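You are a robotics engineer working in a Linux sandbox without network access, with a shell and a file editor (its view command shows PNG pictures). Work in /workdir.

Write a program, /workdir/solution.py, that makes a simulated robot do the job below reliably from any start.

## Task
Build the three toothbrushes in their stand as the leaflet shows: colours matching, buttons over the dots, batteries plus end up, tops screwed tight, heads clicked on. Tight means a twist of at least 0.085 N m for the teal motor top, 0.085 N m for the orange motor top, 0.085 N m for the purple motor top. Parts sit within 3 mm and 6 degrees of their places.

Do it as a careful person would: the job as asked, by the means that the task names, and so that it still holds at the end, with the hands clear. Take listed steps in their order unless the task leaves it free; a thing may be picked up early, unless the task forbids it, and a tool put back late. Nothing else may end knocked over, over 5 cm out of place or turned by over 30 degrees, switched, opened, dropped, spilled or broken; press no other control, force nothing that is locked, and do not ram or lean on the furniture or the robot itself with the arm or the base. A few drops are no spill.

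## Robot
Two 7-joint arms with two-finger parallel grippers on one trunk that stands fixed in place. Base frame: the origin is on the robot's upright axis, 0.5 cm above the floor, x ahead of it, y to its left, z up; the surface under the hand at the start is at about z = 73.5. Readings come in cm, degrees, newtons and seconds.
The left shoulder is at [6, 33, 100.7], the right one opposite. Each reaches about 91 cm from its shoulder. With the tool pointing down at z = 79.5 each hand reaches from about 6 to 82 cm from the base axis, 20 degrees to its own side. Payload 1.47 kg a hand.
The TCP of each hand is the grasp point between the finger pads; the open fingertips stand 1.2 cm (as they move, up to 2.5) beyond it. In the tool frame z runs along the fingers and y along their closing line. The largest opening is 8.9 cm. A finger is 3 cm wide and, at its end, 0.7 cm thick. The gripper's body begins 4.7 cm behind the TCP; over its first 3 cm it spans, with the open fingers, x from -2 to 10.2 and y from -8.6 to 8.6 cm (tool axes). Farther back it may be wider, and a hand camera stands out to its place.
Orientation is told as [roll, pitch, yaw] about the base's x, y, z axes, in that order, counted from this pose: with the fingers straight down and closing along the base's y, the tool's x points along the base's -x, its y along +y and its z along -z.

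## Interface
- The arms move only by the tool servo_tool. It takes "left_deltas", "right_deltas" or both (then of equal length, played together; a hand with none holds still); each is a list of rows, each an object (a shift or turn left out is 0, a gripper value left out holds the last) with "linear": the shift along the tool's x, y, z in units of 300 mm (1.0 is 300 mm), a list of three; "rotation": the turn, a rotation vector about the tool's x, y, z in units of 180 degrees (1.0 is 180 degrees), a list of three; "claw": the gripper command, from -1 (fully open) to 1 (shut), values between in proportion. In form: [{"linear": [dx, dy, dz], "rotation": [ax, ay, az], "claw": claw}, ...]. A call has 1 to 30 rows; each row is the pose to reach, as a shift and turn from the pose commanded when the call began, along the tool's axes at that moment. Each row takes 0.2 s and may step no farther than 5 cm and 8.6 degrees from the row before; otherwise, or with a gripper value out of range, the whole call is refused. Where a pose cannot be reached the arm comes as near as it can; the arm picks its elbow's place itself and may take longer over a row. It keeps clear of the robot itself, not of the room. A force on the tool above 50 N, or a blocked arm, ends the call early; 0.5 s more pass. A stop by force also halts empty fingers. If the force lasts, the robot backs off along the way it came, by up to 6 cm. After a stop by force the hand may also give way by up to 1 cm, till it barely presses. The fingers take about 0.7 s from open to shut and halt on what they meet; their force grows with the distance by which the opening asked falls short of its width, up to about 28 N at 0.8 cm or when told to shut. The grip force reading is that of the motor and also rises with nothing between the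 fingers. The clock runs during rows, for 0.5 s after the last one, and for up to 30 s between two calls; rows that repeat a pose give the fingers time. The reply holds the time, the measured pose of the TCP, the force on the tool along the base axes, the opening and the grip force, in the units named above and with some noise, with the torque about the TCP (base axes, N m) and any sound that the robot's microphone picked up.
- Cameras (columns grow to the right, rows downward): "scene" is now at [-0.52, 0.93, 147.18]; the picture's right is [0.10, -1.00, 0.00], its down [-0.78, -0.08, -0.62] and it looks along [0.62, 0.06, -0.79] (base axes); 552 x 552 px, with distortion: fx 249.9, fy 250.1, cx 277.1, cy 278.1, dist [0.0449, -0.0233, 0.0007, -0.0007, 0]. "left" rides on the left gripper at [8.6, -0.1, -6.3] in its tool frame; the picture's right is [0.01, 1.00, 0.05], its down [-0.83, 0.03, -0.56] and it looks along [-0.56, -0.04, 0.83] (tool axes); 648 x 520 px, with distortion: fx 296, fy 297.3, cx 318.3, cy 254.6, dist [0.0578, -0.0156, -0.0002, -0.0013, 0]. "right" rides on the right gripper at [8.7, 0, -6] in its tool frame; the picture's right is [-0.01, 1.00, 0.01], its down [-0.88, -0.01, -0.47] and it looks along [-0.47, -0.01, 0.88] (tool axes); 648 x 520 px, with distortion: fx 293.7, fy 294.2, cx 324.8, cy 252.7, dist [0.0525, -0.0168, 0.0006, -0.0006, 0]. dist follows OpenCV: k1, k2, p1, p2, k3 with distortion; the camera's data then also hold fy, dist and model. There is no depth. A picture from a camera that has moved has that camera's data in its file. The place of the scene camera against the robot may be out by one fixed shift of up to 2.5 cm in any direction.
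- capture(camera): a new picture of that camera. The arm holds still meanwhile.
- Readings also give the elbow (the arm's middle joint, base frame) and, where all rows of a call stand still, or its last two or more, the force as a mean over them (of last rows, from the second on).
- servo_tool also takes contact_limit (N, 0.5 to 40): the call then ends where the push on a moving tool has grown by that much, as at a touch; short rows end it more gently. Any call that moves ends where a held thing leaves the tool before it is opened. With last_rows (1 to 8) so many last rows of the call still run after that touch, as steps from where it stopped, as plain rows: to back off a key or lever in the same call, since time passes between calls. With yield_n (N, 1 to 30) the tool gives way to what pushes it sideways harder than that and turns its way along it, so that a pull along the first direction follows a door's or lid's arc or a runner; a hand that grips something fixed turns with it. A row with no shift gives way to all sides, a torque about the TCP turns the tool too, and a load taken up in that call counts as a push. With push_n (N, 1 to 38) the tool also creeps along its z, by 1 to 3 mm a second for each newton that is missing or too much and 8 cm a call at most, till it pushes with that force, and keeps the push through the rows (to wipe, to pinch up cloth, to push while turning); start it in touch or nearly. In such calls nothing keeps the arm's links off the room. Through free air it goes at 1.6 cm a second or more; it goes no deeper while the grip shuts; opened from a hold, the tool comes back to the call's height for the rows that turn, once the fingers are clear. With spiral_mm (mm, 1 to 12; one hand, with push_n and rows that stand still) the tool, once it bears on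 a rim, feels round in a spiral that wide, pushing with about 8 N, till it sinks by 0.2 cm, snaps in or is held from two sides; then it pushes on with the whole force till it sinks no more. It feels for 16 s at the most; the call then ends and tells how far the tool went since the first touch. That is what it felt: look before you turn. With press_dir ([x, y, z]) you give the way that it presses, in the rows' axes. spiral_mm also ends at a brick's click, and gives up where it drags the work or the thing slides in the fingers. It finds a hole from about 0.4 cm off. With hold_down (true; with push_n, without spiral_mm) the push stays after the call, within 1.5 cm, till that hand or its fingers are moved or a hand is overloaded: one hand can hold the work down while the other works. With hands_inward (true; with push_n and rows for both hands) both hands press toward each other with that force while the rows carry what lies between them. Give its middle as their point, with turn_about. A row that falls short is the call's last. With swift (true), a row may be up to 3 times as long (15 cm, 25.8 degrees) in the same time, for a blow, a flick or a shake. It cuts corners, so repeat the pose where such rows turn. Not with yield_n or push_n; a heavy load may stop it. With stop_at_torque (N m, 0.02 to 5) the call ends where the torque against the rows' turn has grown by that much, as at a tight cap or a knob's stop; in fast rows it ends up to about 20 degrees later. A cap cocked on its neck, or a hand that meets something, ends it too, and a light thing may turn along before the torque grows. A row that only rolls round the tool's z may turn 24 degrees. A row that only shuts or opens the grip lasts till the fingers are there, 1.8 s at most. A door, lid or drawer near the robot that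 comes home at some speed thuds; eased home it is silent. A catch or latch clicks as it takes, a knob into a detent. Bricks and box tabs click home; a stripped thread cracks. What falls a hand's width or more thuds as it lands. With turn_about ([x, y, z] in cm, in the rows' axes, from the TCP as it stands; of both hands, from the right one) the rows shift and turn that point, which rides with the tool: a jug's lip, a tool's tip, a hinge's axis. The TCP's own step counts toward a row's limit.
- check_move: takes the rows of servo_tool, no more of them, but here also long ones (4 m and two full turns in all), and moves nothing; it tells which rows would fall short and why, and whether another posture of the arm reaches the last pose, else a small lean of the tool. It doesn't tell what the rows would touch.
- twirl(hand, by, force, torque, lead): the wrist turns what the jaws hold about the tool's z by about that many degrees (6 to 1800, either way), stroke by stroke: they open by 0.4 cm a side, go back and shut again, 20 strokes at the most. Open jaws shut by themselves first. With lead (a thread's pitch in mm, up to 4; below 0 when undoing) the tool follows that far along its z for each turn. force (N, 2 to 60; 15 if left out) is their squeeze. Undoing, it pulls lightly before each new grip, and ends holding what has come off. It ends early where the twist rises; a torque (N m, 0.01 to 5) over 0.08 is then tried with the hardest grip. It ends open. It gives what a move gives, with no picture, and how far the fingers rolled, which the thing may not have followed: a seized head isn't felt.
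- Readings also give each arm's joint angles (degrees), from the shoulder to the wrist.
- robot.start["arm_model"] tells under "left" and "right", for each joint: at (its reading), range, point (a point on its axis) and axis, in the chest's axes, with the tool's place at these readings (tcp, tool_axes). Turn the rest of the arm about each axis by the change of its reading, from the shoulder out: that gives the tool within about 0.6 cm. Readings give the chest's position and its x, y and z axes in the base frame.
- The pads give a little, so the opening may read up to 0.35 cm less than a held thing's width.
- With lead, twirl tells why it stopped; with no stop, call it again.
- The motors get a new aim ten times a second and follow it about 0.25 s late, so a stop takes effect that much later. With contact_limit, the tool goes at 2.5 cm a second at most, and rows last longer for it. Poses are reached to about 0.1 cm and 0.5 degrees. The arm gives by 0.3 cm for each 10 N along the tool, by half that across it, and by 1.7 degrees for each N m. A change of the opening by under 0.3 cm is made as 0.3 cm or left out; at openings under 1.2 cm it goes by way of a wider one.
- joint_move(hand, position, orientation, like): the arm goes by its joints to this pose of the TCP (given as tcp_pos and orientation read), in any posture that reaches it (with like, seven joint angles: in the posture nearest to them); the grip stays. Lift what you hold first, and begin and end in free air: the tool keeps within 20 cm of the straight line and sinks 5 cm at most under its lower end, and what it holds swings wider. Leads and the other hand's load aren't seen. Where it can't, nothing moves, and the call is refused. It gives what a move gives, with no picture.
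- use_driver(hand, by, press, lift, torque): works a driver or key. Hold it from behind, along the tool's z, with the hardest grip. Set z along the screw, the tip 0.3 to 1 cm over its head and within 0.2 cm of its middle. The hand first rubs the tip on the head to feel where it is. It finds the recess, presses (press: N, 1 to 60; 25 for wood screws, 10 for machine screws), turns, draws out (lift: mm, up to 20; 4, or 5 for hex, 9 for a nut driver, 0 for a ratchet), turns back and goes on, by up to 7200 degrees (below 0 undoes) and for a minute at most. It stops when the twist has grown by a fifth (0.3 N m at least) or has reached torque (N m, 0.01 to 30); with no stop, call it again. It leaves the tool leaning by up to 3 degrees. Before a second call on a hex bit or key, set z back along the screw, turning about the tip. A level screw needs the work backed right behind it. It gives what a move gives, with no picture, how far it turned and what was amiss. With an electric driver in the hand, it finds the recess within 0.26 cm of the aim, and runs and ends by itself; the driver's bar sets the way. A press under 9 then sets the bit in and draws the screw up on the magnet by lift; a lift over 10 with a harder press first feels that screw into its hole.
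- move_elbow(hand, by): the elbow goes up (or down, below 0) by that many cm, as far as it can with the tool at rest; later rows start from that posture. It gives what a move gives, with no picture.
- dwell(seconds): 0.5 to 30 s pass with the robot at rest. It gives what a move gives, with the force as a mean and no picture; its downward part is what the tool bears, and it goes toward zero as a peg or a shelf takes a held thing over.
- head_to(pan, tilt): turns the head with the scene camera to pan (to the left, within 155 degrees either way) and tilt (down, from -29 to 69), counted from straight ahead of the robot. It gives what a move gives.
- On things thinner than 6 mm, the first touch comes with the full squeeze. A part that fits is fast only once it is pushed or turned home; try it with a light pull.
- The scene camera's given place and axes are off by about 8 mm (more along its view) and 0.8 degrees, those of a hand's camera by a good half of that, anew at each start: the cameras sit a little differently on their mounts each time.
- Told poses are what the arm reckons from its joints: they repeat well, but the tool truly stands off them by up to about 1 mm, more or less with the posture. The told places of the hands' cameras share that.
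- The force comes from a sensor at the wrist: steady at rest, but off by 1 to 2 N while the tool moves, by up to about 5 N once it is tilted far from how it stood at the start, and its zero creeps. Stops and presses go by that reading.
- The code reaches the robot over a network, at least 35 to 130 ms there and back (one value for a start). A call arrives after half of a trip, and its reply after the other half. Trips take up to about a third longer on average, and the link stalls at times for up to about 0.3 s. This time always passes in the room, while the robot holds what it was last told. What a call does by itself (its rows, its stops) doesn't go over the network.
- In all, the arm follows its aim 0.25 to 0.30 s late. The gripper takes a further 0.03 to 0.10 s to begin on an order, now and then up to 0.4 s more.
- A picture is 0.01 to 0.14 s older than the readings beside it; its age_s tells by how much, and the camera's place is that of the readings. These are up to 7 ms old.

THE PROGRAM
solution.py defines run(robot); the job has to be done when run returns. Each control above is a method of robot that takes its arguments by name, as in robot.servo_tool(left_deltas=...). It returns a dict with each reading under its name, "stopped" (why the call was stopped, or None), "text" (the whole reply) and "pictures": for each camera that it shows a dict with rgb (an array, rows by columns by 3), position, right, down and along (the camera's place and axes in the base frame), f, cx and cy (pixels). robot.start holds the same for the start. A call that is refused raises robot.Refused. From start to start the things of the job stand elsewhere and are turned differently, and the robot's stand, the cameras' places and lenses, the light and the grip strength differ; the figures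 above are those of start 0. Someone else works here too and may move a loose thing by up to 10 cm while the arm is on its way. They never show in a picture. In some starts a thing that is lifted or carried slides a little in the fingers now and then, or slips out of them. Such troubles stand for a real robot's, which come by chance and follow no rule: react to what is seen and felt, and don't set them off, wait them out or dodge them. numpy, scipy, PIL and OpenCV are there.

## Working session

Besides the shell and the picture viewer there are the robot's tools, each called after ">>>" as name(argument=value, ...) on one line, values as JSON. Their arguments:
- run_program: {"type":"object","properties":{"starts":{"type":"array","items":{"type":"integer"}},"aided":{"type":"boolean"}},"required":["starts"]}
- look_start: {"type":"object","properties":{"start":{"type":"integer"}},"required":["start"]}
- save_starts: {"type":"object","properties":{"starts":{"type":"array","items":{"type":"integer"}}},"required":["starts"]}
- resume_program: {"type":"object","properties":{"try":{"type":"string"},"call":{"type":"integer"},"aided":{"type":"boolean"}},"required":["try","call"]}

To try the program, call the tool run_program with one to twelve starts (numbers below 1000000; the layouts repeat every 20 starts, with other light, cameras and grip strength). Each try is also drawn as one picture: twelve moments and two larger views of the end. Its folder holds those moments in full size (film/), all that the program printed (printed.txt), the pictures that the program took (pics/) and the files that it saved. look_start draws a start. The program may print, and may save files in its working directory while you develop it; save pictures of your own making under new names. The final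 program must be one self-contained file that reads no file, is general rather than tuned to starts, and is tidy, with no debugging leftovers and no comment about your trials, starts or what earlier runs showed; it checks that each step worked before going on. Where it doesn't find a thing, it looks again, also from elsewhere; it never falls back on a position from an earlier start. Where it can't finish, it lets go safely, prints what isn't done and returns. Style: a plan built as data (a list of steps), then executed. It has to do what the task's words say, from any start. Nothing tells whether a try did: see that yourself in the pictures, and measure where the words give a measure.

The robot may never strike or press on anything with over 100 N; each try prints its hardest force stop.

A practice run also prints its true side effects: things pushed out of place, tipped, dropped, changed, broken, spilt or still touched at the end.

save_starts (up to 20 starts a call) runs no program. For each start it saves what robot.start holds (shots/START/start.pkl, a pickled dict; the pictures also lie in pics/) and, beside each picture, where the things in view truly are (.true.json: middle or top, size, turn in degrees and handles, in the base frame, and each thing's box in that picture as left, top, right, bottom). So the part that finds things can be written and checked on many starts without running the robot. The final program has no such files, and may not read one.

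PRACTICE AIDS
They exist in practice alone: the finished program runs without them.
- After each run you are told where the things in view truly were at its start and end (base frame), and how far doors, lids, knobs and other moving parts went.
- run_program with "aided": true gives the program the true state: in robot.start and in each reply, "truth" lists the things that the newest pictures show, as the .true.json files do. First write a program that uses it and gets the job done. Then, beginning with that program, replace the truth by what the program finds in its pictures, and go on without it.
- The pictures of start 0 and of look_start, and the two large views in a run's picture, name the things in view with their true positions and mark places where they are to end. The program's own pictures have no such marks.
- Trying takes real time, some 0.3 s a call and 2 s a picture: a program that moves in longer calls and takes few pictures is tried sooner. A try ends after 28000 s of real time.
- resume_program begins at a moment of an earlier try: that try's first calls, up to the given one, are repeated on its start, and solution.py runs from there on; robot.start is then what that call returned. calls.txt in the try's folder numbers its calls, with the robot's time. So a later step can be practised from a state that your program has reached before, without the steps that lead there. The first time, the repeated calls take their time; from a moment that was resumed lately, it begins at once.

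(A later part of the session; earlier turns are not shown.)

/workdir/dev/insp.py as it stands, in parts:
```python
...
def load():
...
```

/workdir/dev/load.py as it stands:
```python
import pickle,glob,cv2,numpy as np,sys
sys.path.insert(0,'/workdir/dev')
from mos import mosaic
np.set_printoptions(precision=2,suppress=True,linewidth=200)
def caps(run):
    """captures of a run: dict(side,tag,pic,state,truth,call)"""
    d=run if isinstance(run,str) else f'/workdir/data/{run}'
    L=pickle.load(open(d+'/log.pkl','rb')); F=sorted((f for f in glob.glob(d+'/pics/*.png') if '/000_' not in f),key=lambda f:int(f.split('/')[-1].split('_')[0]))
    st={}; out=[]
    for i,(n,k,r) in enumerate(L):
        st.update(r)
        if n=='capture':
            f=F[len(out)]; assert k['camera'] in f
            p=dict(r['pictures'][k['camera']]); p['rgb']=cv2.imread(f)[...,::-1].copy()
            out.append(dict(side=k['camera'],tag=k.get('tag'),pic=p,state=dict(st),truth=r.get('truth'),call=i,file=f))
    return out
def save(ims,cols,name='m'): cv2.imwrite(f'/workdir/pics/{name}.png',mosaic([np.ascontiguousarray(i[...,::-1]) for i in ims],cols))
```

View /workdir/pics/m.png

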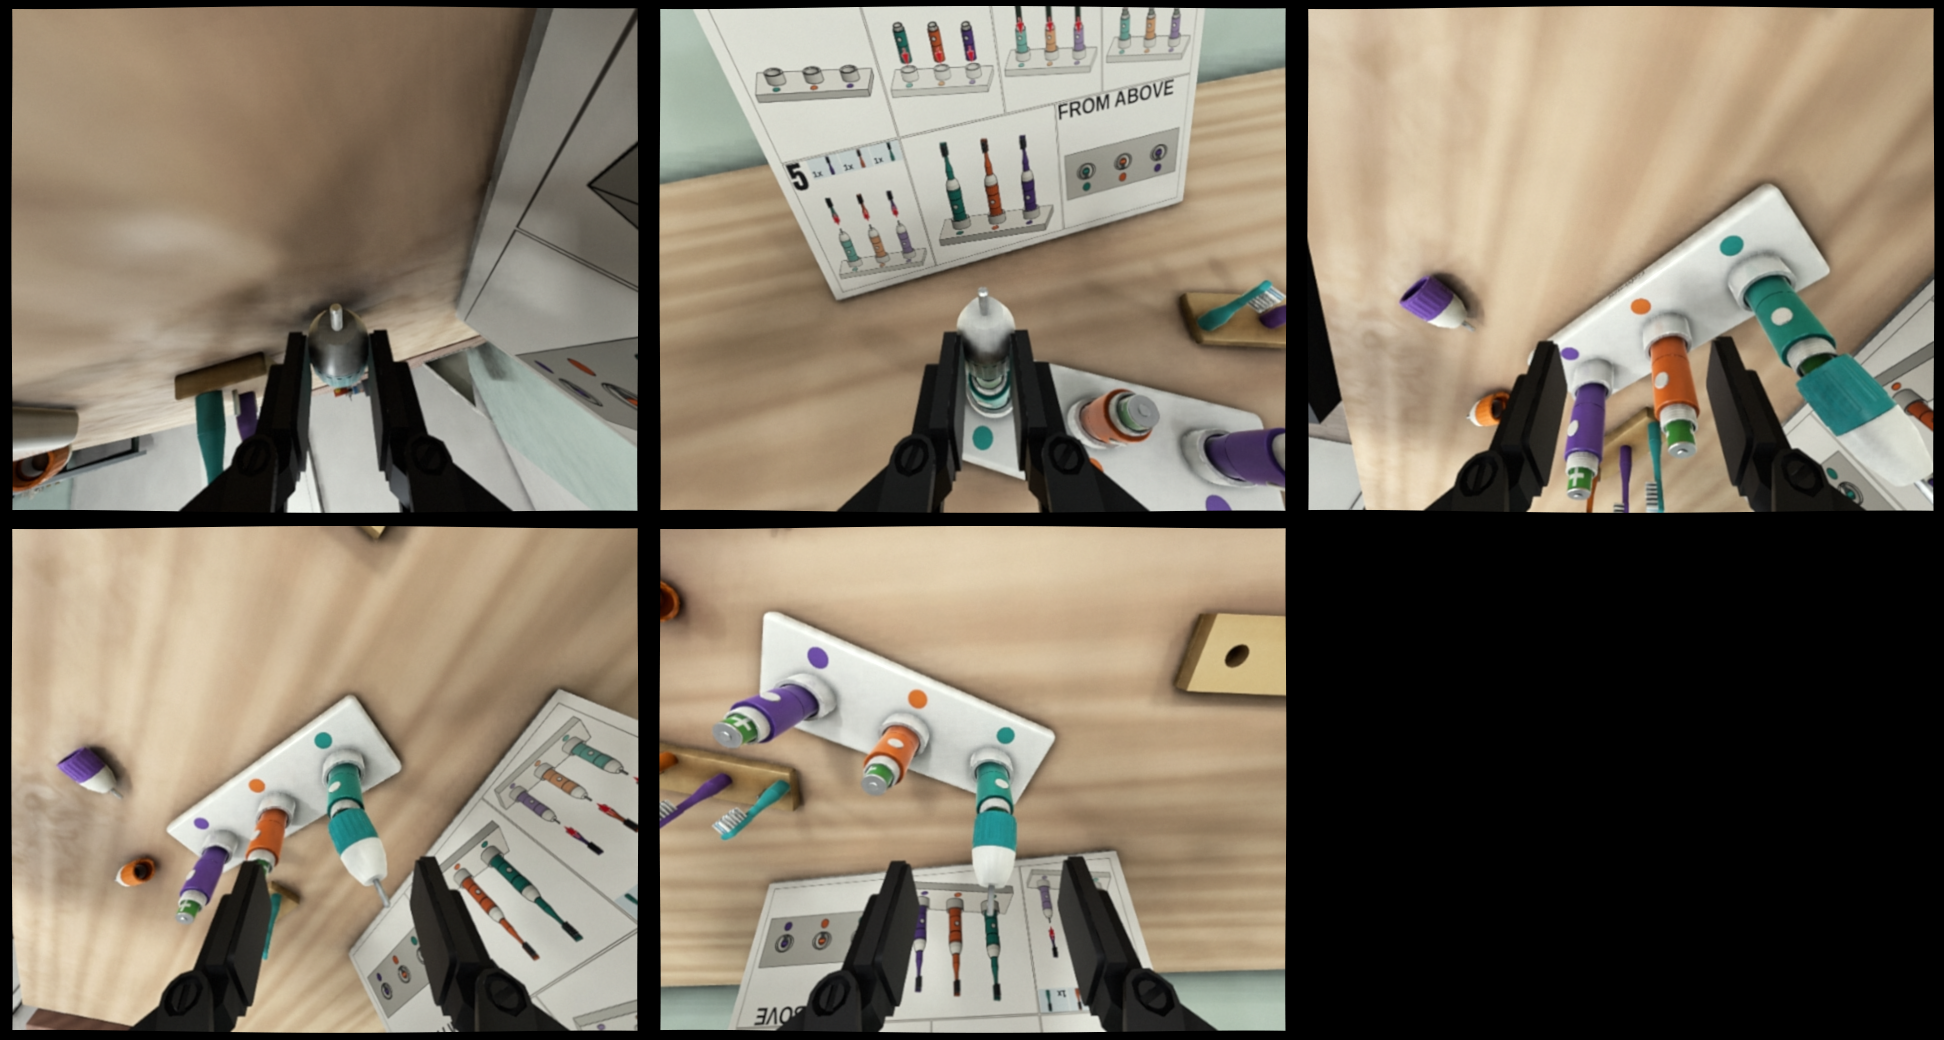

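```bash
cd /workdir && ./py - <<'E'
from env import *
for run,a,b,nm in(('025_start118',168,177,'purple toothbrush handle'),('023_start2',202,211,'toothbrush battery'),('025_start115',222,229,'toothbrush battery')):
    L=pickle.load(open(f'/workdir/runs/{run}/log.pkl','rb')); h='left' if '115' in run else 'right'
    for i in range(a,b):
        print(i,L[i][0],L[i][2].get('t'),[(t['centre'],t.get('tilt')) for t in L[i][2].get('truth') or [] if t['name']==nm],L[i][2].get(h+'_finger_gap'),L[i][2].get(h+'_tcp_pos'))
E
./dg 025_start106 545 604 150 | grep -v "stand 1"; ./dg 025_start117 686 734 150 | head -12;  ./dg 025_start116 560 592 150; ./dg 025_start115 95 120 150
```

```text
168 dwell 264.1 [([35.1, 10.7, 78.2], 0)] 2.6 [35.11, 10.8, 80.6]
169 capture None [([35.1, 10.7, 78.2], 0)] None None
170 servo_tool 266.3 [([35.1, 10.8, 84.7], 0)] 2.6 [35.11, 10.84, 87.13]
171 joint_move 267.4 [([35.1, 10.7, 91.2], 0)] 2.6 [35.13, 10.79, 93.64]
172 joint_move 269.6 [([37.7, 3.2, 75.7], 89)] 0.0 [43.56, -2.73, 94.11]
173 servo_tool 270.4 [([29.1, -1.3, 75.7], 90)] 0.0 [43.25, -2.25, 94.09]
174 servo_tool 271.2 [([27.8, -2.1, 75.7], 90)] 0.0 [43.25, -2.24, 94.09]
175 servo_tool 272.3 [([27.9, -2.0, 75.6], 90)] 1.48 [43.25, -2.24, 94.09]
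176 servo_tool 273.5 [([27.9, -2.0, 75.6], 90)] 1.48 [43.23, -2.25, 96.88]
202 servo_tool 337.4 [([40.2, 6.6, 75.7], 0), ([38.7, -5.8, 75.7], 0), ([54.1, 21.3, 75.7], 1)] 1.36 [53.78, 21.01, 79.42]
203 dwell 338.5 [([40.2, 6.6, 75.7], 0), ([38.7, -5.8, 75.7], 0), ([54.1, 21.3, 75.7], 1)] 1.36 [53.78, 21.01, 79.42]
204 capture None [([40.2, 6.6, 75.7], 0), ([38.7, -5.8, 75.7], 0), ([54.1, 21.3, 75.7], 1)] None None
205 servo_tool 340.7 [([40.2, 6.6, 75.7], 0), ([38.7, -5.8, 75.7], 0), ([54.1, 21.3, 82.2], 1)] 1.36 [53.74, 21.0, 85.98]
206 joint_move 342.1 [([40.2, 6.6, 75.7], 0), ([38.7, -5.8, 75.7], 0), ([55.6, 25.5, 73.9], 90)] 0.0 [53.66, 20.95, 88.37]
207 servo_tool 342.9 [([40.2, 6.6, 75.7], 0), ([38.7, -5.8, 75.7], 0), ([55.6, 25.5, 73.9], 90)] 0.0 [53.66, 20.94, 88.37]
208 servo_tool 343.8 [([40.2, 6.6, 75.7], 0), ([38.7, -5.8, 75.7], 0), ([55.6, 25.5, 73.9], 90)] 0.0 [53.66, 20.94, 88.37]
209 servo_tool 344.8 [([40.2, 6.6, 75.7], 0), ([38.7, -5.8, 75.7], 0), ([55.6, 25.5, 73.9], 90)] 1.49 [53.66, 20.94, 88.37]
210 servo_tool 346.6 [([40.2, 6.6, 75.7], 0), ([38.7, -5.8, 75.7], 0), ([55.6, 25.5, 73.9], 90)] 1.49 [53.67, 20.9, 93.87]
222 dwell 336.4 [([42.6, 29.6, 75.9], 0), ([58.3, 39.3, 75.9], 0), ([58.5, 23.3, 75.9], 0)] 1.32 [58.35, 39.24, 79.44]
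223 capture None [([42.6, 29.6, 75.9], 0), ([58.3, 39.3, 75.9], 0), ([58.5, 23.3, 75.9], 0)] None None
224 servo_tool 338.5 [([42.6, 29.6, 75.9], 0), ([58.6, 39.4, 76.1], 7), ([58.5, 23.3, 75.9], 0)] 0.0 [58.35, 39.24, 85.95]
225 servo_tool 339.5 [([42.6, 29.6, 75.9], 0), ([58.3, 39.3, 75.9], 0), ([58.5, 23.3, 75.9], 0)] 1.47 [58.35, 39.24, 85.95]
226 servo_tool 341.4 [([42.6, 29.6, 75.9], 0), ([58.3, 39.3, 75.9], 0), ([58.5, 23.3, 75.9], 0)] 1.47 [58.35, 39.26, 91.47]
227 servo_tool 342.2 [([42.6, 29.6, 75.9], 0), ([58.3, 39.3, 75.9], 0), ([58.5, 23.3, 75.9], 0)] 1.47 [58.34, 39.26, 91.43]
228 servo_tool 343.0 [([42.6, 29.6, 75.9], 0), ([58.3, 39.3, 75.9], 0), ([58.5, 23.3, 75.9], 0)] 1.47 [58.34, 39.26, 91.43]
[549 872s] confirm purple top 2 0.92 moved [-0.02 -0.03 -0.01] [-0.   -0.   -0.73] ERR[-0.02 -0.02  0.  ] tilt 98.3/99
[549 872s] route purple top [(1.1, 'right', 85, True, array([34.38,  8.53]))]
[554 880s] there purple top False 0.84 ERR[-0.02 -0.02  0.  ] tilt 98.3/99
[556 884s] gap purple top 2.52 2.52 28.00 [0.5, -0.3, -0.4]
[558 885s] gripped ERR[-0.07  0.01 -0.03] tilt 98.2/99
[560 889s] REFUSED joint_move it found no way there; nothing moved [ 86.36  50.12  -5.03  79.77 -55.99 113.53 137.48]
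[561 892s] REFUSED joint_move it found no way there; nothing moved [ 86.36  50.12  -5.03  79.77 -55.99 113.53 137.48]
[562 894s] REFUSED joint_move it found no way there; nothing moved [ 86.36  50.12  -5.03  79.77 -55.99 113.53 137.48]
[563 895s] REFUSED joint_move it found no way there; nothing moved [ 86.36  50.12  -5.03  79.77 -55.99 113.53 137.48]
[563 895s] REFUSED joint_move it found no way there; nothing moved [ 81.18  47.91  -5.12  81.49 -52.95 110.47 126.04]
[563 895s] SETBACK joint_move was refused: it found no way there; nothing moved
[577 910s] hold purple top [0.49 0.49 0.  ] [0. 0. 0.] 0.00 before ERR[-0.13 -0.02 -0.01] tilt 98.2/99 after ERR[-0.13 -0.02 -0.01] tilt 98.2/99
[579 918s] lowered purple top [ 0.01  0.04 -0.05] [0.5, 0.2, -0.5] ERR[-0.09 -0.06 -0.04] tilt 98.2/99
[589 930s] confirm purple top 2 0.93 moved [-0.23  0.27 -0.02] [-0.   -0.   -1.43] ERR[-0.18  0.02 -0.01] tilt 98.3/99
[589 930s] route purple top [(0.9, 'right', 85, True, array([34.28,  8.53]))]
[594 938s] there purple top False 0.88 ERR[-0.18  0.02 -0.01] tilt 98.3/99
[596 943s] gap purple top 2.48 2.52 28.50 [0.2, -0.1, -0.9]
[598 944s] gripped ERR[-0.15  0.04 -0.  ] tilt 98.4/99
[602 952s] REFUSED joint_move it found no way there; nothing moved [ 90.38  34.09  -4.08 114.86 -74.87  90.61 149.28]
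[602 952s] REFUSED joint_move it found no way there; nothing moved [ 90.64  28.85  -4.19 116.03 -75.23  91.91 145.34]
[602 952s] REFUSED joint_move it found no way there; nothing moved [ 90.77  26.22  -4.24 116.61 -75.42  92.55 143.37]
[602 952s] REFUSED joint_move it found no way there; nothing moved [ 90.84  24.91  -4.27 116.91 -75.51  92.88 142.38]
[603 953s] REFUSED joint_move it found no way there; nothing moved [ 90.84  24.91  -4.27 116.91 -75.51  92.88 142.38]
[603 953s] SETBACK joint_move was refused: it found no way there; nothing moved
[687 1112s] gripped ERR[-0.09  0.05  0.1 ] yaw 0.9 tilt 0.1/1
[692 1120s] hold teal head [0.69 0.69 0.  ] [0. 0. 0.] 0.00 before ERR[-0.11  0.26  0.05] yaw 1.7 tilt 0.1/0 after ERR[-0.11  0.26  0.05] yaw 1.7 tilt
[692 1120s] there teal top False 0.66 ERR[-0.05 -0.04 -0.03] tilt 0.0/0
[694 1125s] lowered teal head [ 0.03 -0.    1.45] [-0.1, 1.4, 0.4] ERR[-0.1   0.28  0.03] yaw 1.7 tilt 0.0/0
[695 1127s] NUDGE teal head [0.08 0.07 1.45] [-0.5, 1.3, 9.9]
[698 1129s] hold teal head [0.82 0.83 0.4 ] [0. 0. 0.] 0.00 before ERR[-0.08  0.26  0.04] yaw 0.7 tilt 0.1/0 after ERR[-0.08  0.26  0.04] yaw 0.7 tilt
[700 1133s] lowered teal head [-0.01 -0.04  1.48] [-0.1, 1.7, 1.1] ERR[-0.05  0.23  0.06] yaw 0.7 tilt 0.3/0
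[701 1135s] NUDGE teal head [-0.01  0.03  1.45] [-0.7, 1.4, 9.8]
[704 1137s] hold teal head [0.84 0.84 0.58] [0. 0. 0.] 0.00 before ERR[-0.05  0.22  0.04] yaw 0.8 tilt 0.6/1 after ERR[-0.05  0.22  0.04] yaw 0.8 tilt
[706 1141s] lowered teal head [-0.   -0.11  1.49] [-0.2, 1.4, 1.4] ERR[-0.04  0.26  0.07] yaw 0.7 tilt 0.4/0
[707 1143s] NUDGE teal head [0.05 0.02 1.44] [0.0, 1.5, 9.7]
[710 1146s] hold teal head [0.7  0.72 1.16] [0. 0. 0.] 0.00 before ERR[-0.13  0.18  0.06] yaw 0.7 tilt 0.4/1 after ERR[-0.13  0.18  0.06] yaw 0.7 tilt
[561 994s] gap teal top 2.32 2.36 27.80 [-0.8, -1.4, 1.5]
[563 995s] gripped ERR[0.12 0.19 0.12] tilt 98.5/99
[570 1006s] hold teal top [0.41 0.44 1.08] [0. 0. 0.] 0.00 before ERR[-0.01  0.03 -0.01] tilt 0.2/0 after ERR[-0.01  0.03 -0.01] tilt 0.2/0
[570 1006s] there teal handle False 0.58 ERR[ 0.08 -0.05 -0.03] yaw -0.3 tilt 0.0/0
[572 1012s] lowered teal top [0.05 0.01 0.8 ] [-1.2, -0.5, 4.5] ERR[ 0.03  0.06 -0.06] tilt 0.5/0
[573 1014s] NUDGE teal top [0.07 0.09 0.74] [-1.2, -0.2, 9.2]
[576 1016s] hold teal top [0.75 0.76 0.58] [0. 0. 0.] 0.00 before ERR[-0.03  0.02 -0.06] tilt 0.2/0 after ERR[-0.03  0.02 -0.06] tilt 0.2/0
[578 1022s] lowered teal top [-0.06 -0.06  0.84] [-1.1, -0.4, 4.7] ERR[ 0.02  0.09 -0.04] tilt 0.5/1
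[579 1024s] NUDGE teal top [-0.01 -0.03  0.79] [-2.0, -0.6, 10.6]
[582 1027s] hold teal top [0.8  0.82 0.27] [0. 0. 0.] 0.00 before ERR[ 0.01  0.07 -0.02] tilt 0.5/1 after ERR[ 0.01  0.07 -0.02] tilt 0.5/1
[584 1033s] lowered teal top [ 0.01 -0.    0.84] [-1.2, -0.4, 4.6] ERR[-0.01  0.05 -0.06] tilt 0.5/1
[585 1035s] NUDGE teal top [-0.01 -0.02  0.78] [-0.9, -0.3, 10.1]
[588 1037s] hold teal top [0.73 0.73 0.  ] [0. 0. 0.] 0.00 before ERR[-0.02  0.03 -0.03] tilt 0.6/1 after ERR[-0.02  0.03 -0.03] tilt 0.6/1
[590 1043s] lowered teal top [-0.05 -0.06  0.24] [-1.0, -0.6, 3.9] ERR[-0.07  0.06 -0.07] tilt 0.8/1
[96 142s] gripped ERR[-0.   -0.03  0.05] yaw 1.4 tilt 0.1/0
[102 150s] hold purple handle [0.83 0.83 0.  ] [0. 0. 0.] 0.00 before ERR[-0.01 -0.01  0.16] yaw 1.9 tilt 0.1/0 after ERR[-0.01 -0.01  0.16] yaw 1.9 t
[104 155s] lowered purple handle [ 0.02 -0.01  1.68] [-0.9, 0.1, 0.3] ERR[-0.02 -0.02  0.07] yaw 1.9 tilt 0.0/0
[105 158s] NUDGE purple handle [ 0.02 -0.02  1.68] [-5.0, 2.4, 9.1]
[108 159s] hold purple handle [0.74 0.9  1.27] [0. 0. 0.] 0.00 before ERR[-0.02 -0.04  0.09] yaw 1.9 tilt 0.1/0 after ERR[-0.02 -0.04  0.09] yaw 1.9 t
[110 163s] lowered purple handle [-0.    0.02  1.88] [-0.7, 0.0, 0.2] ERR[-0.04 -0.09  0.07] yaw 1.9 tilt 0.0/0
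[111 165s] NUDGE purple handle [ 0.04 -0.07  1.87] [-5.0, 1.3, 10.3]
[114 167s] hold purple handle [0.84 0.89 0.69] [0. 0. 0.] 0.00 before ERR[-0.02 -0.05  0.14] yaw 1.9 tilt 0.1/1 after ERR[-0.02 -0.05  0.14] yaw 1.9 t
[116 171s] lowered purple handle [-0.02  0.04  1.67] [1.0, -0.8, 0.8] ERR[-0.03 -0.08  0.06] yaw 1.9 tilt 0.7/0
[117 173s] NUDGE purple handle [ 0.06  0.01 -0.  ] [-1.7, 0.9, 10.7]
```

```bash
cd /workdir && wc -l src/*.py && cat build.sh && cat src/00_head.py src/10_geometry.py src/20_shapes.py
```

```text
   21 src/00_head.py
   52 src/10_geometry.py
   70 src/20_shapes.py
  239 src/30_vision.py
   76 src/33_maps.py
  335 src/35_world.py
  363 src/40_arm.py
  214 src/50_planning.py
  352 src/60_work.py
   69 src/90_run.py
 1791 total
#!/bin/bash
# build.sh final | dev [run call steps]      CHAOS=share of starts whose beliefs are jolted
cd /workdir
if [ "$1" = final ]; then cat src/*.py | grep -v '#D$' > solution.py
else cat src/*.py dev/harness.py > solution.py
  if [ -n "$CHAOS" ]; then echo "_CHAOS=$CHAOS; _chaos()" >> solution.py; fi
  if [ -n "$2" ]; then python3 -c "
import pickle; print('_RESUME=%r; _STEPS=%s'%(pickle.load(open('runs/$2/ck.pkl','rb'))[$3].hex(),'${4:-99}'))" >> solution.py; fi
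fi
python3 -m py_compile solution.py && wc -l solution.py; rm -rf __pycache__
"""Build three toothbrushes in their stand: handles, batteries, motor tops, brush heads.

The hand cameras survey the table and are calibrated on the stand's three dots. Each part is
located by fitting its shape to close views, carried to its place and checked there. A part that
lies on its side, or that one hand cannot take all the way, is set down in between.
"""
from copy import copy
from dataclasses import astuple, dataclass, replace
from functools import cached_property, partial
from itertools import batched, pairwise, permutations, product

import cv2
import numpy as np
from numpy.linalg import inv, norm
from scipy.optimize import least_squares
from scipy.spatial import ConvexHull, KDTree
from scipy.spatial.transform import Rotation


class Setback(Exception):
    """A step did not work out as it should; it may be tried again."""


# ------------------------------------------------------------------ geometry
# Lengths are in cm, angles in degrees, poses are 4 x 4 matrices in the base frame.

DOWN = np.diag([-1.0, 1.0, -1.0, 1.0])  # the tool at roll = pitch = yaw = 0


def frame(rotation=np.eye(3), origin=(0, 0, 0)):
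    pose = np.eye(4)
    pose[:3, :3], pose[:3, 3] = rotation, origin
    return pose


def shift(x=0.0, y=0.0, z=0.0):
    return frame(origin=(x, y, z))


def turn(x=0.0, y=0.0, z=0.0):
    """The turn by this rotation vector."""
    return frame(Rotation.from_rotvec([x, y, z], degrees=True).as_matrix())


def turned_about(point, angle, pose):
    """The pose, swung about the vertical through a point."""
    return shift(*point) @ turn(z=angle) @ inv(shift(*point)) @ pose


def spun(pose, step):
    """The pose, swung all the way round its vertical in such steps."""
    return [turned_about(pose[:3, 3], angle, pose) for angle in range(0, 360, step)]


def apply(pose, points):
    return np.asarray(points, float) @ pose[:3, :3].T + pose[:3, 3]


def rotvec(pose):
    return Rotation.from_matrix(pose[:3, :3]).as_rotvec(degrees=True)


def heading(vector):
    return np.degrees(np.arctan2(vector[1], vector[0]))


def wrap(angle):
    return (angle + 180) % 360 - 180


def grid(*axes):
    """All combinations of the values on the axes, one to a row."""
    return np.stack(np.meshgrid(*axes, indexing="ij"), -1).reshape(-1, len(axes)).astype(float)


# -------------------------------------------------------------------- shapes
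# The set's measures at scale 1. A part's frame lies in the middle of its foot, with z along
# its axis and -y to its front (button, bristles); the stand's lies under its middle socket.

COLOURS = ("teal", "orange", "purple")
PAINTS = (*COLOURS, "green")
PLATE, COLLAR, SOCKET_PITCH, DOT_OFFSET = 1.6, 3.6, 7.5, 2.8
THREAD_PITCH = 0.2
CLUTTER_HEIGHT = 5.4  # no wooden block is taller


@dataclass
class Measures:
    length: float
    painted: float  # the height of the middle of its coloured area
    seat: float  # the height of its foot over the handle's, once it is mounted
    sunk: float  # how far it goes into or over what carries it
    width: float  # where it is gripped
    grip_standing: float  # how far up from its foot the fingers end
    grip_lying: float  # the same for the middle of the fingertips, when it lies on its side


MEASURES = {
    "handle": Measures(7.4, 3.5, 0.0, 2.0, 2.45, 3.6, 3.8),
    "battery": Measures(5.0, 4.0, 3.6, 3.76, 1.4, 3.45, 2.0),
    "top": Measures(5.5, 1.1, 6.6, 2.0, 2.55, 0.5, 1.75),
    "head": Measures(6.9, 1.8, 10.65, 1.45, 1.2, 4.6, 4.4),
}


def lathe(*rings):
    """The points of rings round the z axis, each (height, radius) or (height, x, y radius)."""
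    angles = np.arange(32) * np.pi / 16
    return np.vstack([np.c_[ring[1] * np.cos(angles), ring[-1] * np.sin(angles), [ring[0]] * 32]
                      for ring in rings])


# Each kind of part as convex pieces: (finish, points). "paint" is the part's own colour.
SHAPES = {
    "handle": [("paint", lathe((0, 1.13, 0.86), (3.4, 1.23, 1.17))),
               ("paint", lathe((3.4, 1.22), (6.6, 1.22))),
               ("white", lathe((6.6, 0.98), (7.36, 0.98))),
               ("white", apply(shift(z=5.25) @ turn(x=90), lathe((1.15, 0.48), (1.32, 0.48))))],
    "battery": [("black", lathe((0, 0.7), (3.3, 0.7))),
                ("paint", lathe((3.3, 0.68), (4.7, 0.68))),
                ("white", lathe((4.7, 0.68), (4.87, 0.68)))],
    "top": [("paint", lathe((0, 1.12), (0.3, 1.3), (2.2, 1.27))),
            ("white", lathe((2.2, 1.27), (3.3, 1.1), (4.1, 0.7))),
            ("white", lathe((4.1, 0.15), (5.5, 0.15)))],
    "head": [("paint", lathe((0, 0.58), (1.0, 0.59), (3.3, 0.34))),
             ("paint", lathe((3.3, 0.34), (4.8, 0.27))),
             ("paint", np.vstack([grid((-0.5, 0.5), (-0.07, 0.14), (4.84, 6.76)),
                                  grid((-0.39, 0.39), (-0.18, 0.25), (4.84, 6.76)),
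                                  grid((-0.39, 0.39), (-0.07, 0.14), (4.73, 6.87))])),
             ("white", grid((-0.41, 0.41), (-1.1, -0.18), (4.86, 6.65)))],
}
HULLS = {kind: np.vstack([points for _, points in pieces]) for kind, pieces in SHAPES.items()}

# The ways in which a part can rest on the table; heads also stand on their block.
UPRIGHT = np.eye(4)
RESTS = {
    "handle": [UPRIGHT, shift(z=1.22) @ turn(y=90)],
    "battery": [UPRIGHT, shift(z=0.7) @ turn(y=90)],
    "top": [UPRIGHT, shift(z=1.58) @ turn(y=98.3)],
    "head": [UPRIGHT, *(shift(z=0.58) @ turn(y=tilt) @ turn(z=roll)
                        for tilt, roll in ((91, 0), (91, 180), (84, 90), (93, 270))),
             shift(z=1.2)],
}
```

```bash
cd /workdir && cat src/30_vision.py src/33_maps.py
```

```text
# -------------------------------------------------------------------- vision

class View:
    """A picture by a hand's camera, freed of the lens's distortion."""

    def __init__(self, picture, arm):
        self.arm, self.tool, self.gap = arm, arm.pose, arm.gap
        axes = [picture[name] for name in ("right", "down", "along")]
        self.told = frame(np.transpose(axes), picture["position"])
        self.focal = np.array([picture["f"], picture.get("fy", picture["f"])])
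        self.centre = np.array([picture["cx"], picture["cy"]])
        lens = np.vstack([np.c_[np.diag(self.focal), self.centre], [0, 0, 1]])
        dist = np.array(picture.get("dist", [0] * 5), float)
        self.rgb = cv2.undistort(np.maximum(np.uint8(picture["rgb"]), 1), lens, dist)

    @property
    def camera(self):
        return self.told @ self.arm.mount

    @property
    def place(self):
        return self.camera[:3, 3]

    def project(self, points):
        camera = self.camera
        local = (points - camera[:3, 3]) @ camera[:3, :3]
        slopes = local[..., :2] / np.maximum(local[..., 2:], 0.5)
        return slopes * self.focal + self.centre

    def rays(self, pixels):
        slopes = (np.atleast_2d(pixels) - self.centre) / self.focal
        return np.c_[slopes, np.ones(len(slopes))] @ self.camera[:3, :3].T

    def on_level(self, pixels, height):
        """The points at this height that the pixels show."""
        rays = self.rays(pixels)
        return self.place + rays * (height - self.place[2]) / np.minimum(rays[:, 2:], -0.01)

    def on_pieces(self, pixels, pieces):
        """The points on a thing that the pixels show, for those pixels that do show it."""
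        rays, depths = self.rays(pixels), np.full(len(pixels), np.inf)
        for _, corners in pieces:
            faces = np.unique(ConvexHull(corners).equations.round(4), axis=0)
            slopes = rays @ faces[:, :3].T
            crossings = (0.1 - faces @ [*self.place, 1]) / slopes
            entry = np.where(slopes < 0, crossings, 0).max(1)
            hit = entry < np.where(slopes > 0, crossings, np.inf).min(1)
            depths[hit] = np.minimum(depths, entry)[hit]
        return self.place + (rays * depths[:, None])[depths < np.inf]

    @cached_property
    def signals(self):
        """For each finish a map that is high where the picture shows it."""
        red, green, blue = cv2.split(cv2.GaussianBlur(np.float32(self.rgb), (0, 0), 0.7))
        value = np.maximum(np.maximum(red, green), blue)
        light = np.minimum(value + 40, 200)
        return {"teal": (np.minimum(green, blue) - red) / light,
                "orange": (red - np.maximum(green, blue)) / light,
                "purple": (blue - green - np.maximum(green - red, 0)) / light,
                "green": (green - red - 2 * np.maximum(blue - red, 0)) / light,
                "white": (blue - (red + green) / 2) / light + value / 1000,
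                "black": -value / 400}

    @cached_property
    def open_area(self):
        """A mask of the pixels that show the room, not the gripper."""
        boxes = [apply(self.tool, grid(*zip(*box))) for box in hand_boxes(self.gap)[:-3]]
        return cv2.erode(self.uncovered(boxes) & self.rgb.any(2), np.ones((7, 7)), borderValue=0)

    @cached_property
    def edges(self):
        """The edginess of the picture, with its real and imaginary parts as two channels."""
        edges = edginess(self, np.indices(self.rgb.shape[1::-1]).T)
        return np.float32(np.dstack([edges.real, edges.imag]))

    def uncovered(self, bodies):
        mask = np.ones(self.rgb.shape[:2], np.uint8)
        for points in bodies:
            cv2.fillConvexPoly(mask, cv2.convexHull(np.int32(self.project(points))), 0)
        return mask

    def without(self, bodies):
        """This view, less what some convex bodies hide."""
        view = copy(self)
        view.signals = self.signals
        view.open_area = self.open_area & cv2.erode(self.uncovered(bodies), np.ones((5, 5)))
        return view

    def shows(self, points):
        return sample(self.open_area, self.project(np.atleast_2d(points))) > 0

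    def blobs(self, colour, level):
        """The outlines of the patches that have more of a colour than this level."""
        mask = np.uint8(self.signals[colour] > level)
        outlines, _ = cv2.findContours(mask, cv2.RETR_LIST, cv2.CHAIN_APPROX_NONE)
        return [line[:, 0] for line in outlines if cv2.contourArea(line, oriented=True) < -12]


def sample(image, pixels):
    pixels = np.float32(pixels)
    if not pixels.size:
        return np.zeros(pixels.shape[:-1])
    values = cv2.remap(image, pixels.reshape(len(pixels), -1, 2), None, cv2.INTER_LINEAR)
    return values.reshape(pixels.shape[:-1] + image.shape[2:])


def patch(points):
    """The middle and the area of a level outline."""
    moments = cv2.moments(np.float32(points[:, :2]))
    area = moments["m00"] + 1e-9
    return np.array([moments["m10"] / area, moments["m01"] / area, points[0, 2]]), area


def visible_edges(view, pieces):
    """Points along the edges that a thing shows, with normals and the signal that falls there."""
    pieces = sorted(pieces, key=lambda piece: norm(piece[1].mean(0) - view.place))
    sides, points, normals, owners = [], [], [], []
    for index, (_, corners) in enumerate(pieces):
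        pixels = view.project(corners)
        ring = cv2.convexHull(np.float32(pixels), returnPoints=False)[:, 0]
        ring = np.append(ring, ring[0])
        steps = np.diff(pixels[ring], axis=0)
        lengths = norm(steps, axis=1) + 1e-9
        outward = steps[:, ::-1] * [1, -1] / lengths[:, None]
        sides.append((outward, (outward * pixels[ring[:-1]]).sum(1)))
        run = np.append(0, np.cumsum(lengths))
        marks = np.arange(0, run[-1], max(2.5, run[-1] / 200))
        points.append(np.transpose([np.interp(marks, run, axis) for axis in corners[ring].T]))
        normals.append(outward[np.searchsorted(run, marks, "right") - 1])
        owners += [index] * len(marks)
    points, normals = np.vstack(points), np.vstack(normals)
    finishes = np.array([finish for finish, _ in pieces] + ["room"])

    def finish_at(pixels):
        covers = [(pixels @ outward.T < offsets).all(1) for outward, offsets in sides]
        return finishes[np.argmax(covers + [np.ones(len(pixels))], axis=0)]

    pixels = view.project(points)
    own = finishes[owners]
    inner, outer = (finish_at(pixels + side * normals) for side in (-1.5, 1.5))
    on_paint = np.isin(outer, PAINTS)
    signal = np.where(on_paint, outer, own)
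    keep = (inner == own) & (outer != own) & view.shows(points)
    return points[keep], (normals * np.where(on_paint, -1, 1)[:, None])[keep], signal[keep]


def find_edges(view, pieces, reach):
    """Match a thing's edges to the picture's, up to so many pixels away.

    Gives the points, their normals, how far the picture's edges lie off, and how clear they are.
    """
    points, normals, signal = visible_edges(view, pieces)
    steps = np.arange(-reach - 1.25, reach + 1.3, 0.25)
    lines = view.project(points)[:, None] + normals[:, None] * steps[:, None]
    profiles = np.zeros(lines.shape[:2])
    for name in set(signal):
        profiles[signal == name] = sample(view.signals[name], lines[signal == name])
    falls, steps = profiles[:, :-10] - profiles[:, 10:], steps[5:-5]
    best = (falls * (1 - 0.3 * (steps / max(reach, 6)) ** 2)).argmax(1)
    clarity = np.clip(falls[np.arange(len(best)), best] / 0.07 - 0.25, 0, 1)
    return points, normals, steps[best], clarity * (abs(steps[best]) < reach), signal


def placed(pieces, pose):
    return [(finish, apply(pose, points)) for finish, points in pieces]


def support(pieces, pose, views, reach=2):
    """The share of a thing's edges that the views bear out, were it at this pose."""
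    found = [find_edges(view, placed(pieces, pose), reach) for view in views]
    clarity, signal = (np.concatenate([edges[k] for edges in found]) for k in (3, 4))
    weights = np.where(signal == "white", 0.4, 1)
    return clarity @ weights / (weights.sum() + 4)


def fit(pieces, pose, views, slack, reaches=(12, 7, 4, 2, 2), pivot=None):
    """Move a thing till its edges lie on those in the views.

    The slack tells how far it may be off along and about each of the pivot's axes.
    """
    def moved(change):
        change = change * slack
        return pivot @ shift(*change[:3]) @ turn(*change[3:]) @ inv(pivot) @ pose

    pivot = shift(*pose[:3, 3]) if pivot is None else pivot
    change = np.zeros(7)  # the last entry is how far paint seems to bleed over its edges
    for reach in reaches:
        now = moved(change[:6])
        nudges = [moved(change[:6] + 0.01 * unit) @ inv(now) for unit in np.eye(6)]
        rows = []
        for view in views:
            points, normals, offsets, clarity, signal = find_edges(view, placed(pieces, now), reach)
            moves = [view.project(apply(nudge, points)) - view.project(points) for nudge in nudges]
            slopes = 100 * (moves * normals).sum(2)
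            weights = clarity * np.where(np.isin(signal, PAINTS), 1, 0.3)
            rows.append(np.transpose([*slopes, 0.3 * np.isin(signal, PAINTS), offsets, weights]))
        rows = np.vstack(rows)
        slopes, wanted = rows[:, :7], rows[:, 7] + rows[:, :6] @ change[:6]
        for spread in np.array([1, 0.6, 0.4, 0.3]) * reach:
            weighted = slopes.T * rows[:, 8] / (1 + ((wanted - slopes @ change) / spread) ** 2) / 3
            change = np.linalg.solve(weighted @ slopes + np.eye(7), weighted @ wanted)
    return moved(change[:6])


def slippage(pieces, before, after):
    """The move that a held thing has made between two views; all is in the tool's frame."""
    pixels = np.argwhere(before.open_area & (norm(before.edges, axis=2) > 0.25))[:, ::-1]
    points = before.on_pieces(pixels, placed(pieces, before.tool))
    points = points[::1 + len(points) // 500]
    edges, points = sample(before.edges, before.project(points)), apply(inv(before.tool), points)

    def likeness(move, shifts):
        pixels = after.project(apply(after.tool, apply(move, points) + shifts[:, None]))
        return (sample(after.edges, pixels) * edges).sum((1, 2)) / (1 + (edges ** 2).sum())

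    shifts, best = 0.06 * grid(range(-16, 17), [0], range(-22, 23)), (-np.inf, None)
    for angle in range(-16, 17):
        swivel = shift(z=TIP - 1) @ turn(y=angle) @ shift(z=1 - TIP)
        scores = likeness(swivel, shifts) - norm(shifts, axis=1) / 10 - abs(angle) / 150
        if scores.max() > best[0]:
            best = (scores.max(), shift(*shifts[scores.argmax()]) @ swivel)
    pixels = [after.project(apply(after.tool @ move, points)) for move in (np.eye(4), best[1])]
    slippage.dbg = [likeness(np.eye(4), np.zeros((1, 3)))[0], best[0], norm(pixels[1] - pixels[0], axis=1).mean()]  #D
    return best[1] if norm(pixels[1] - pixels[0], axis=1).sum() > 3 * len(points) else np.eye(4)


def round_marks(views, height, unround):
    """The dot-like patches in the views, taken to lie at this height: (view, colour, middle)."""
    marks = []
    for view, colour, level in product(views, COLOURS, (0.12, 0.2, 0.28)):
        for outline in view.blobs(colour, level):
            rim = view.on_level(outline, height)
            middle, _ = patch(rim)
            radii = norm(rim - middle, axis=1)
            if 0.45 < radii.mean() < 1 and radii.std() < unround * radii.mean():
                marks.append((view, colour, middle))
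    return marks


# ------------------------------------------------------------ maps of the table

CELL = 0.3
MAP_X, MAP_Y = np.arange(12, 110, CELL), np.arange(-72, 72, CELL)


def map_cells(height):
    return grid(MAP_X, MAP_Y, [height]).reshape(len(MAP_X), len(MAP_Y), 3)


def table_map(views, height, measure):
    """The mean over the views of what they show on a level plane."""
    cells, total, count = map_cells(height), 0, 0.3
    for view in views:
        pixels = view.project(cells)
        shown = sample(view.open_area, pixels)
        total, count = total + shown * measure(view, pixels), count + shown
    return total / count


def edginess(view, pixels):
    """Edges as complex numbers: up to 1 in size, turned by twice the heading across them."""
    shade = np.log(cv2.GaussianBlur(np.float32(sample(view.rgb, pixels)), (0, 0), 0.6) + 20)
    along_x, along_y = np.gradient(shade, axis=(0, 1))
    edges = ((along_x + 1j * along_y) ** 2).sum(2)
    return edges / (abs(edges) + 0.02)


def peaks(image, count):
    """The cells of a map's highest local maxima."""
    tops = np.argwhere((image > 0) & (image == cv2.dilate(image, np.ones((7, 7)))))
    return tuple(tops[np.argsort(-image[tuple(tops.T)])[:count]].T)


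def best_match(pattern, reach, yaws, where=True):
    """Where and how turned a pattern fits best: (score, pose).

    The pattern gives pairs of a map and a kernel, all of which should respond.
    """
    steps = np.arange(-int(reach / CELL), int(reach / CELL) + 1) * CELL
    best = (-np.inf, None)
    for yaw in yaws:
        x, y, _ = apply(turn(z=-yaw), grid(steps, steps, [0])).T.reshape(3, len(steps), -1)
        responses = [cv2.filter2D(np.float32(image), -1, kernel)
                     for image, kernel in pattern(x, y, yaw)]
        scores = where * (np.min(responses, axis=0) + np.sum(responses, axis=0) / 2)
        row, column = np.unravel_index(scores.argmax(), scores.shape)
        if scores[row, column] > best[0]:
            best = (scores[row, column], shift(MAP_X[row], MAP_Y[column]) @ turn(z=yaw))
    return best


def find_rectangle(edges, length, width, where):
    """The best place in a map of edges for a rectangle of about this size."""
    def sides(x, y, yaw):
        across_x = (edges * np.exp(-2j * np.radians(yaw))).real
        for side in (-0.5, 0.5):
            end = (abs(x - side * length) < 0.75) & (abs(y) < width / 2)
            flank = (abs(y - side * width) < 0.45) & (abs(x) < length / 2)
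            yield np.maximum(across_x, 0), end / end.sum()
            yield -across_x, flank / flank.sum()

    return best_match(sides, length / 2 + 2, range(0, 180, 4), where)


def find_sheet(image, width):
    """The best place in a map for the near edge of a bright sheet of this width."""
    def borders(x, y, _):
        behind, across = abs(x - 3) < 3, abs(y) < width / 2
        sheet = behind & across
        for table in ((abs(x + 2) < 2) & across, behind & (abs(abs(y) - width / 2 - 3) < 3)):
            yield image, sheet / sheet.sum() - table / table.sum()

    return best_match(borders, width / 2 + 9, range(-40, 41, 2))[1]
```

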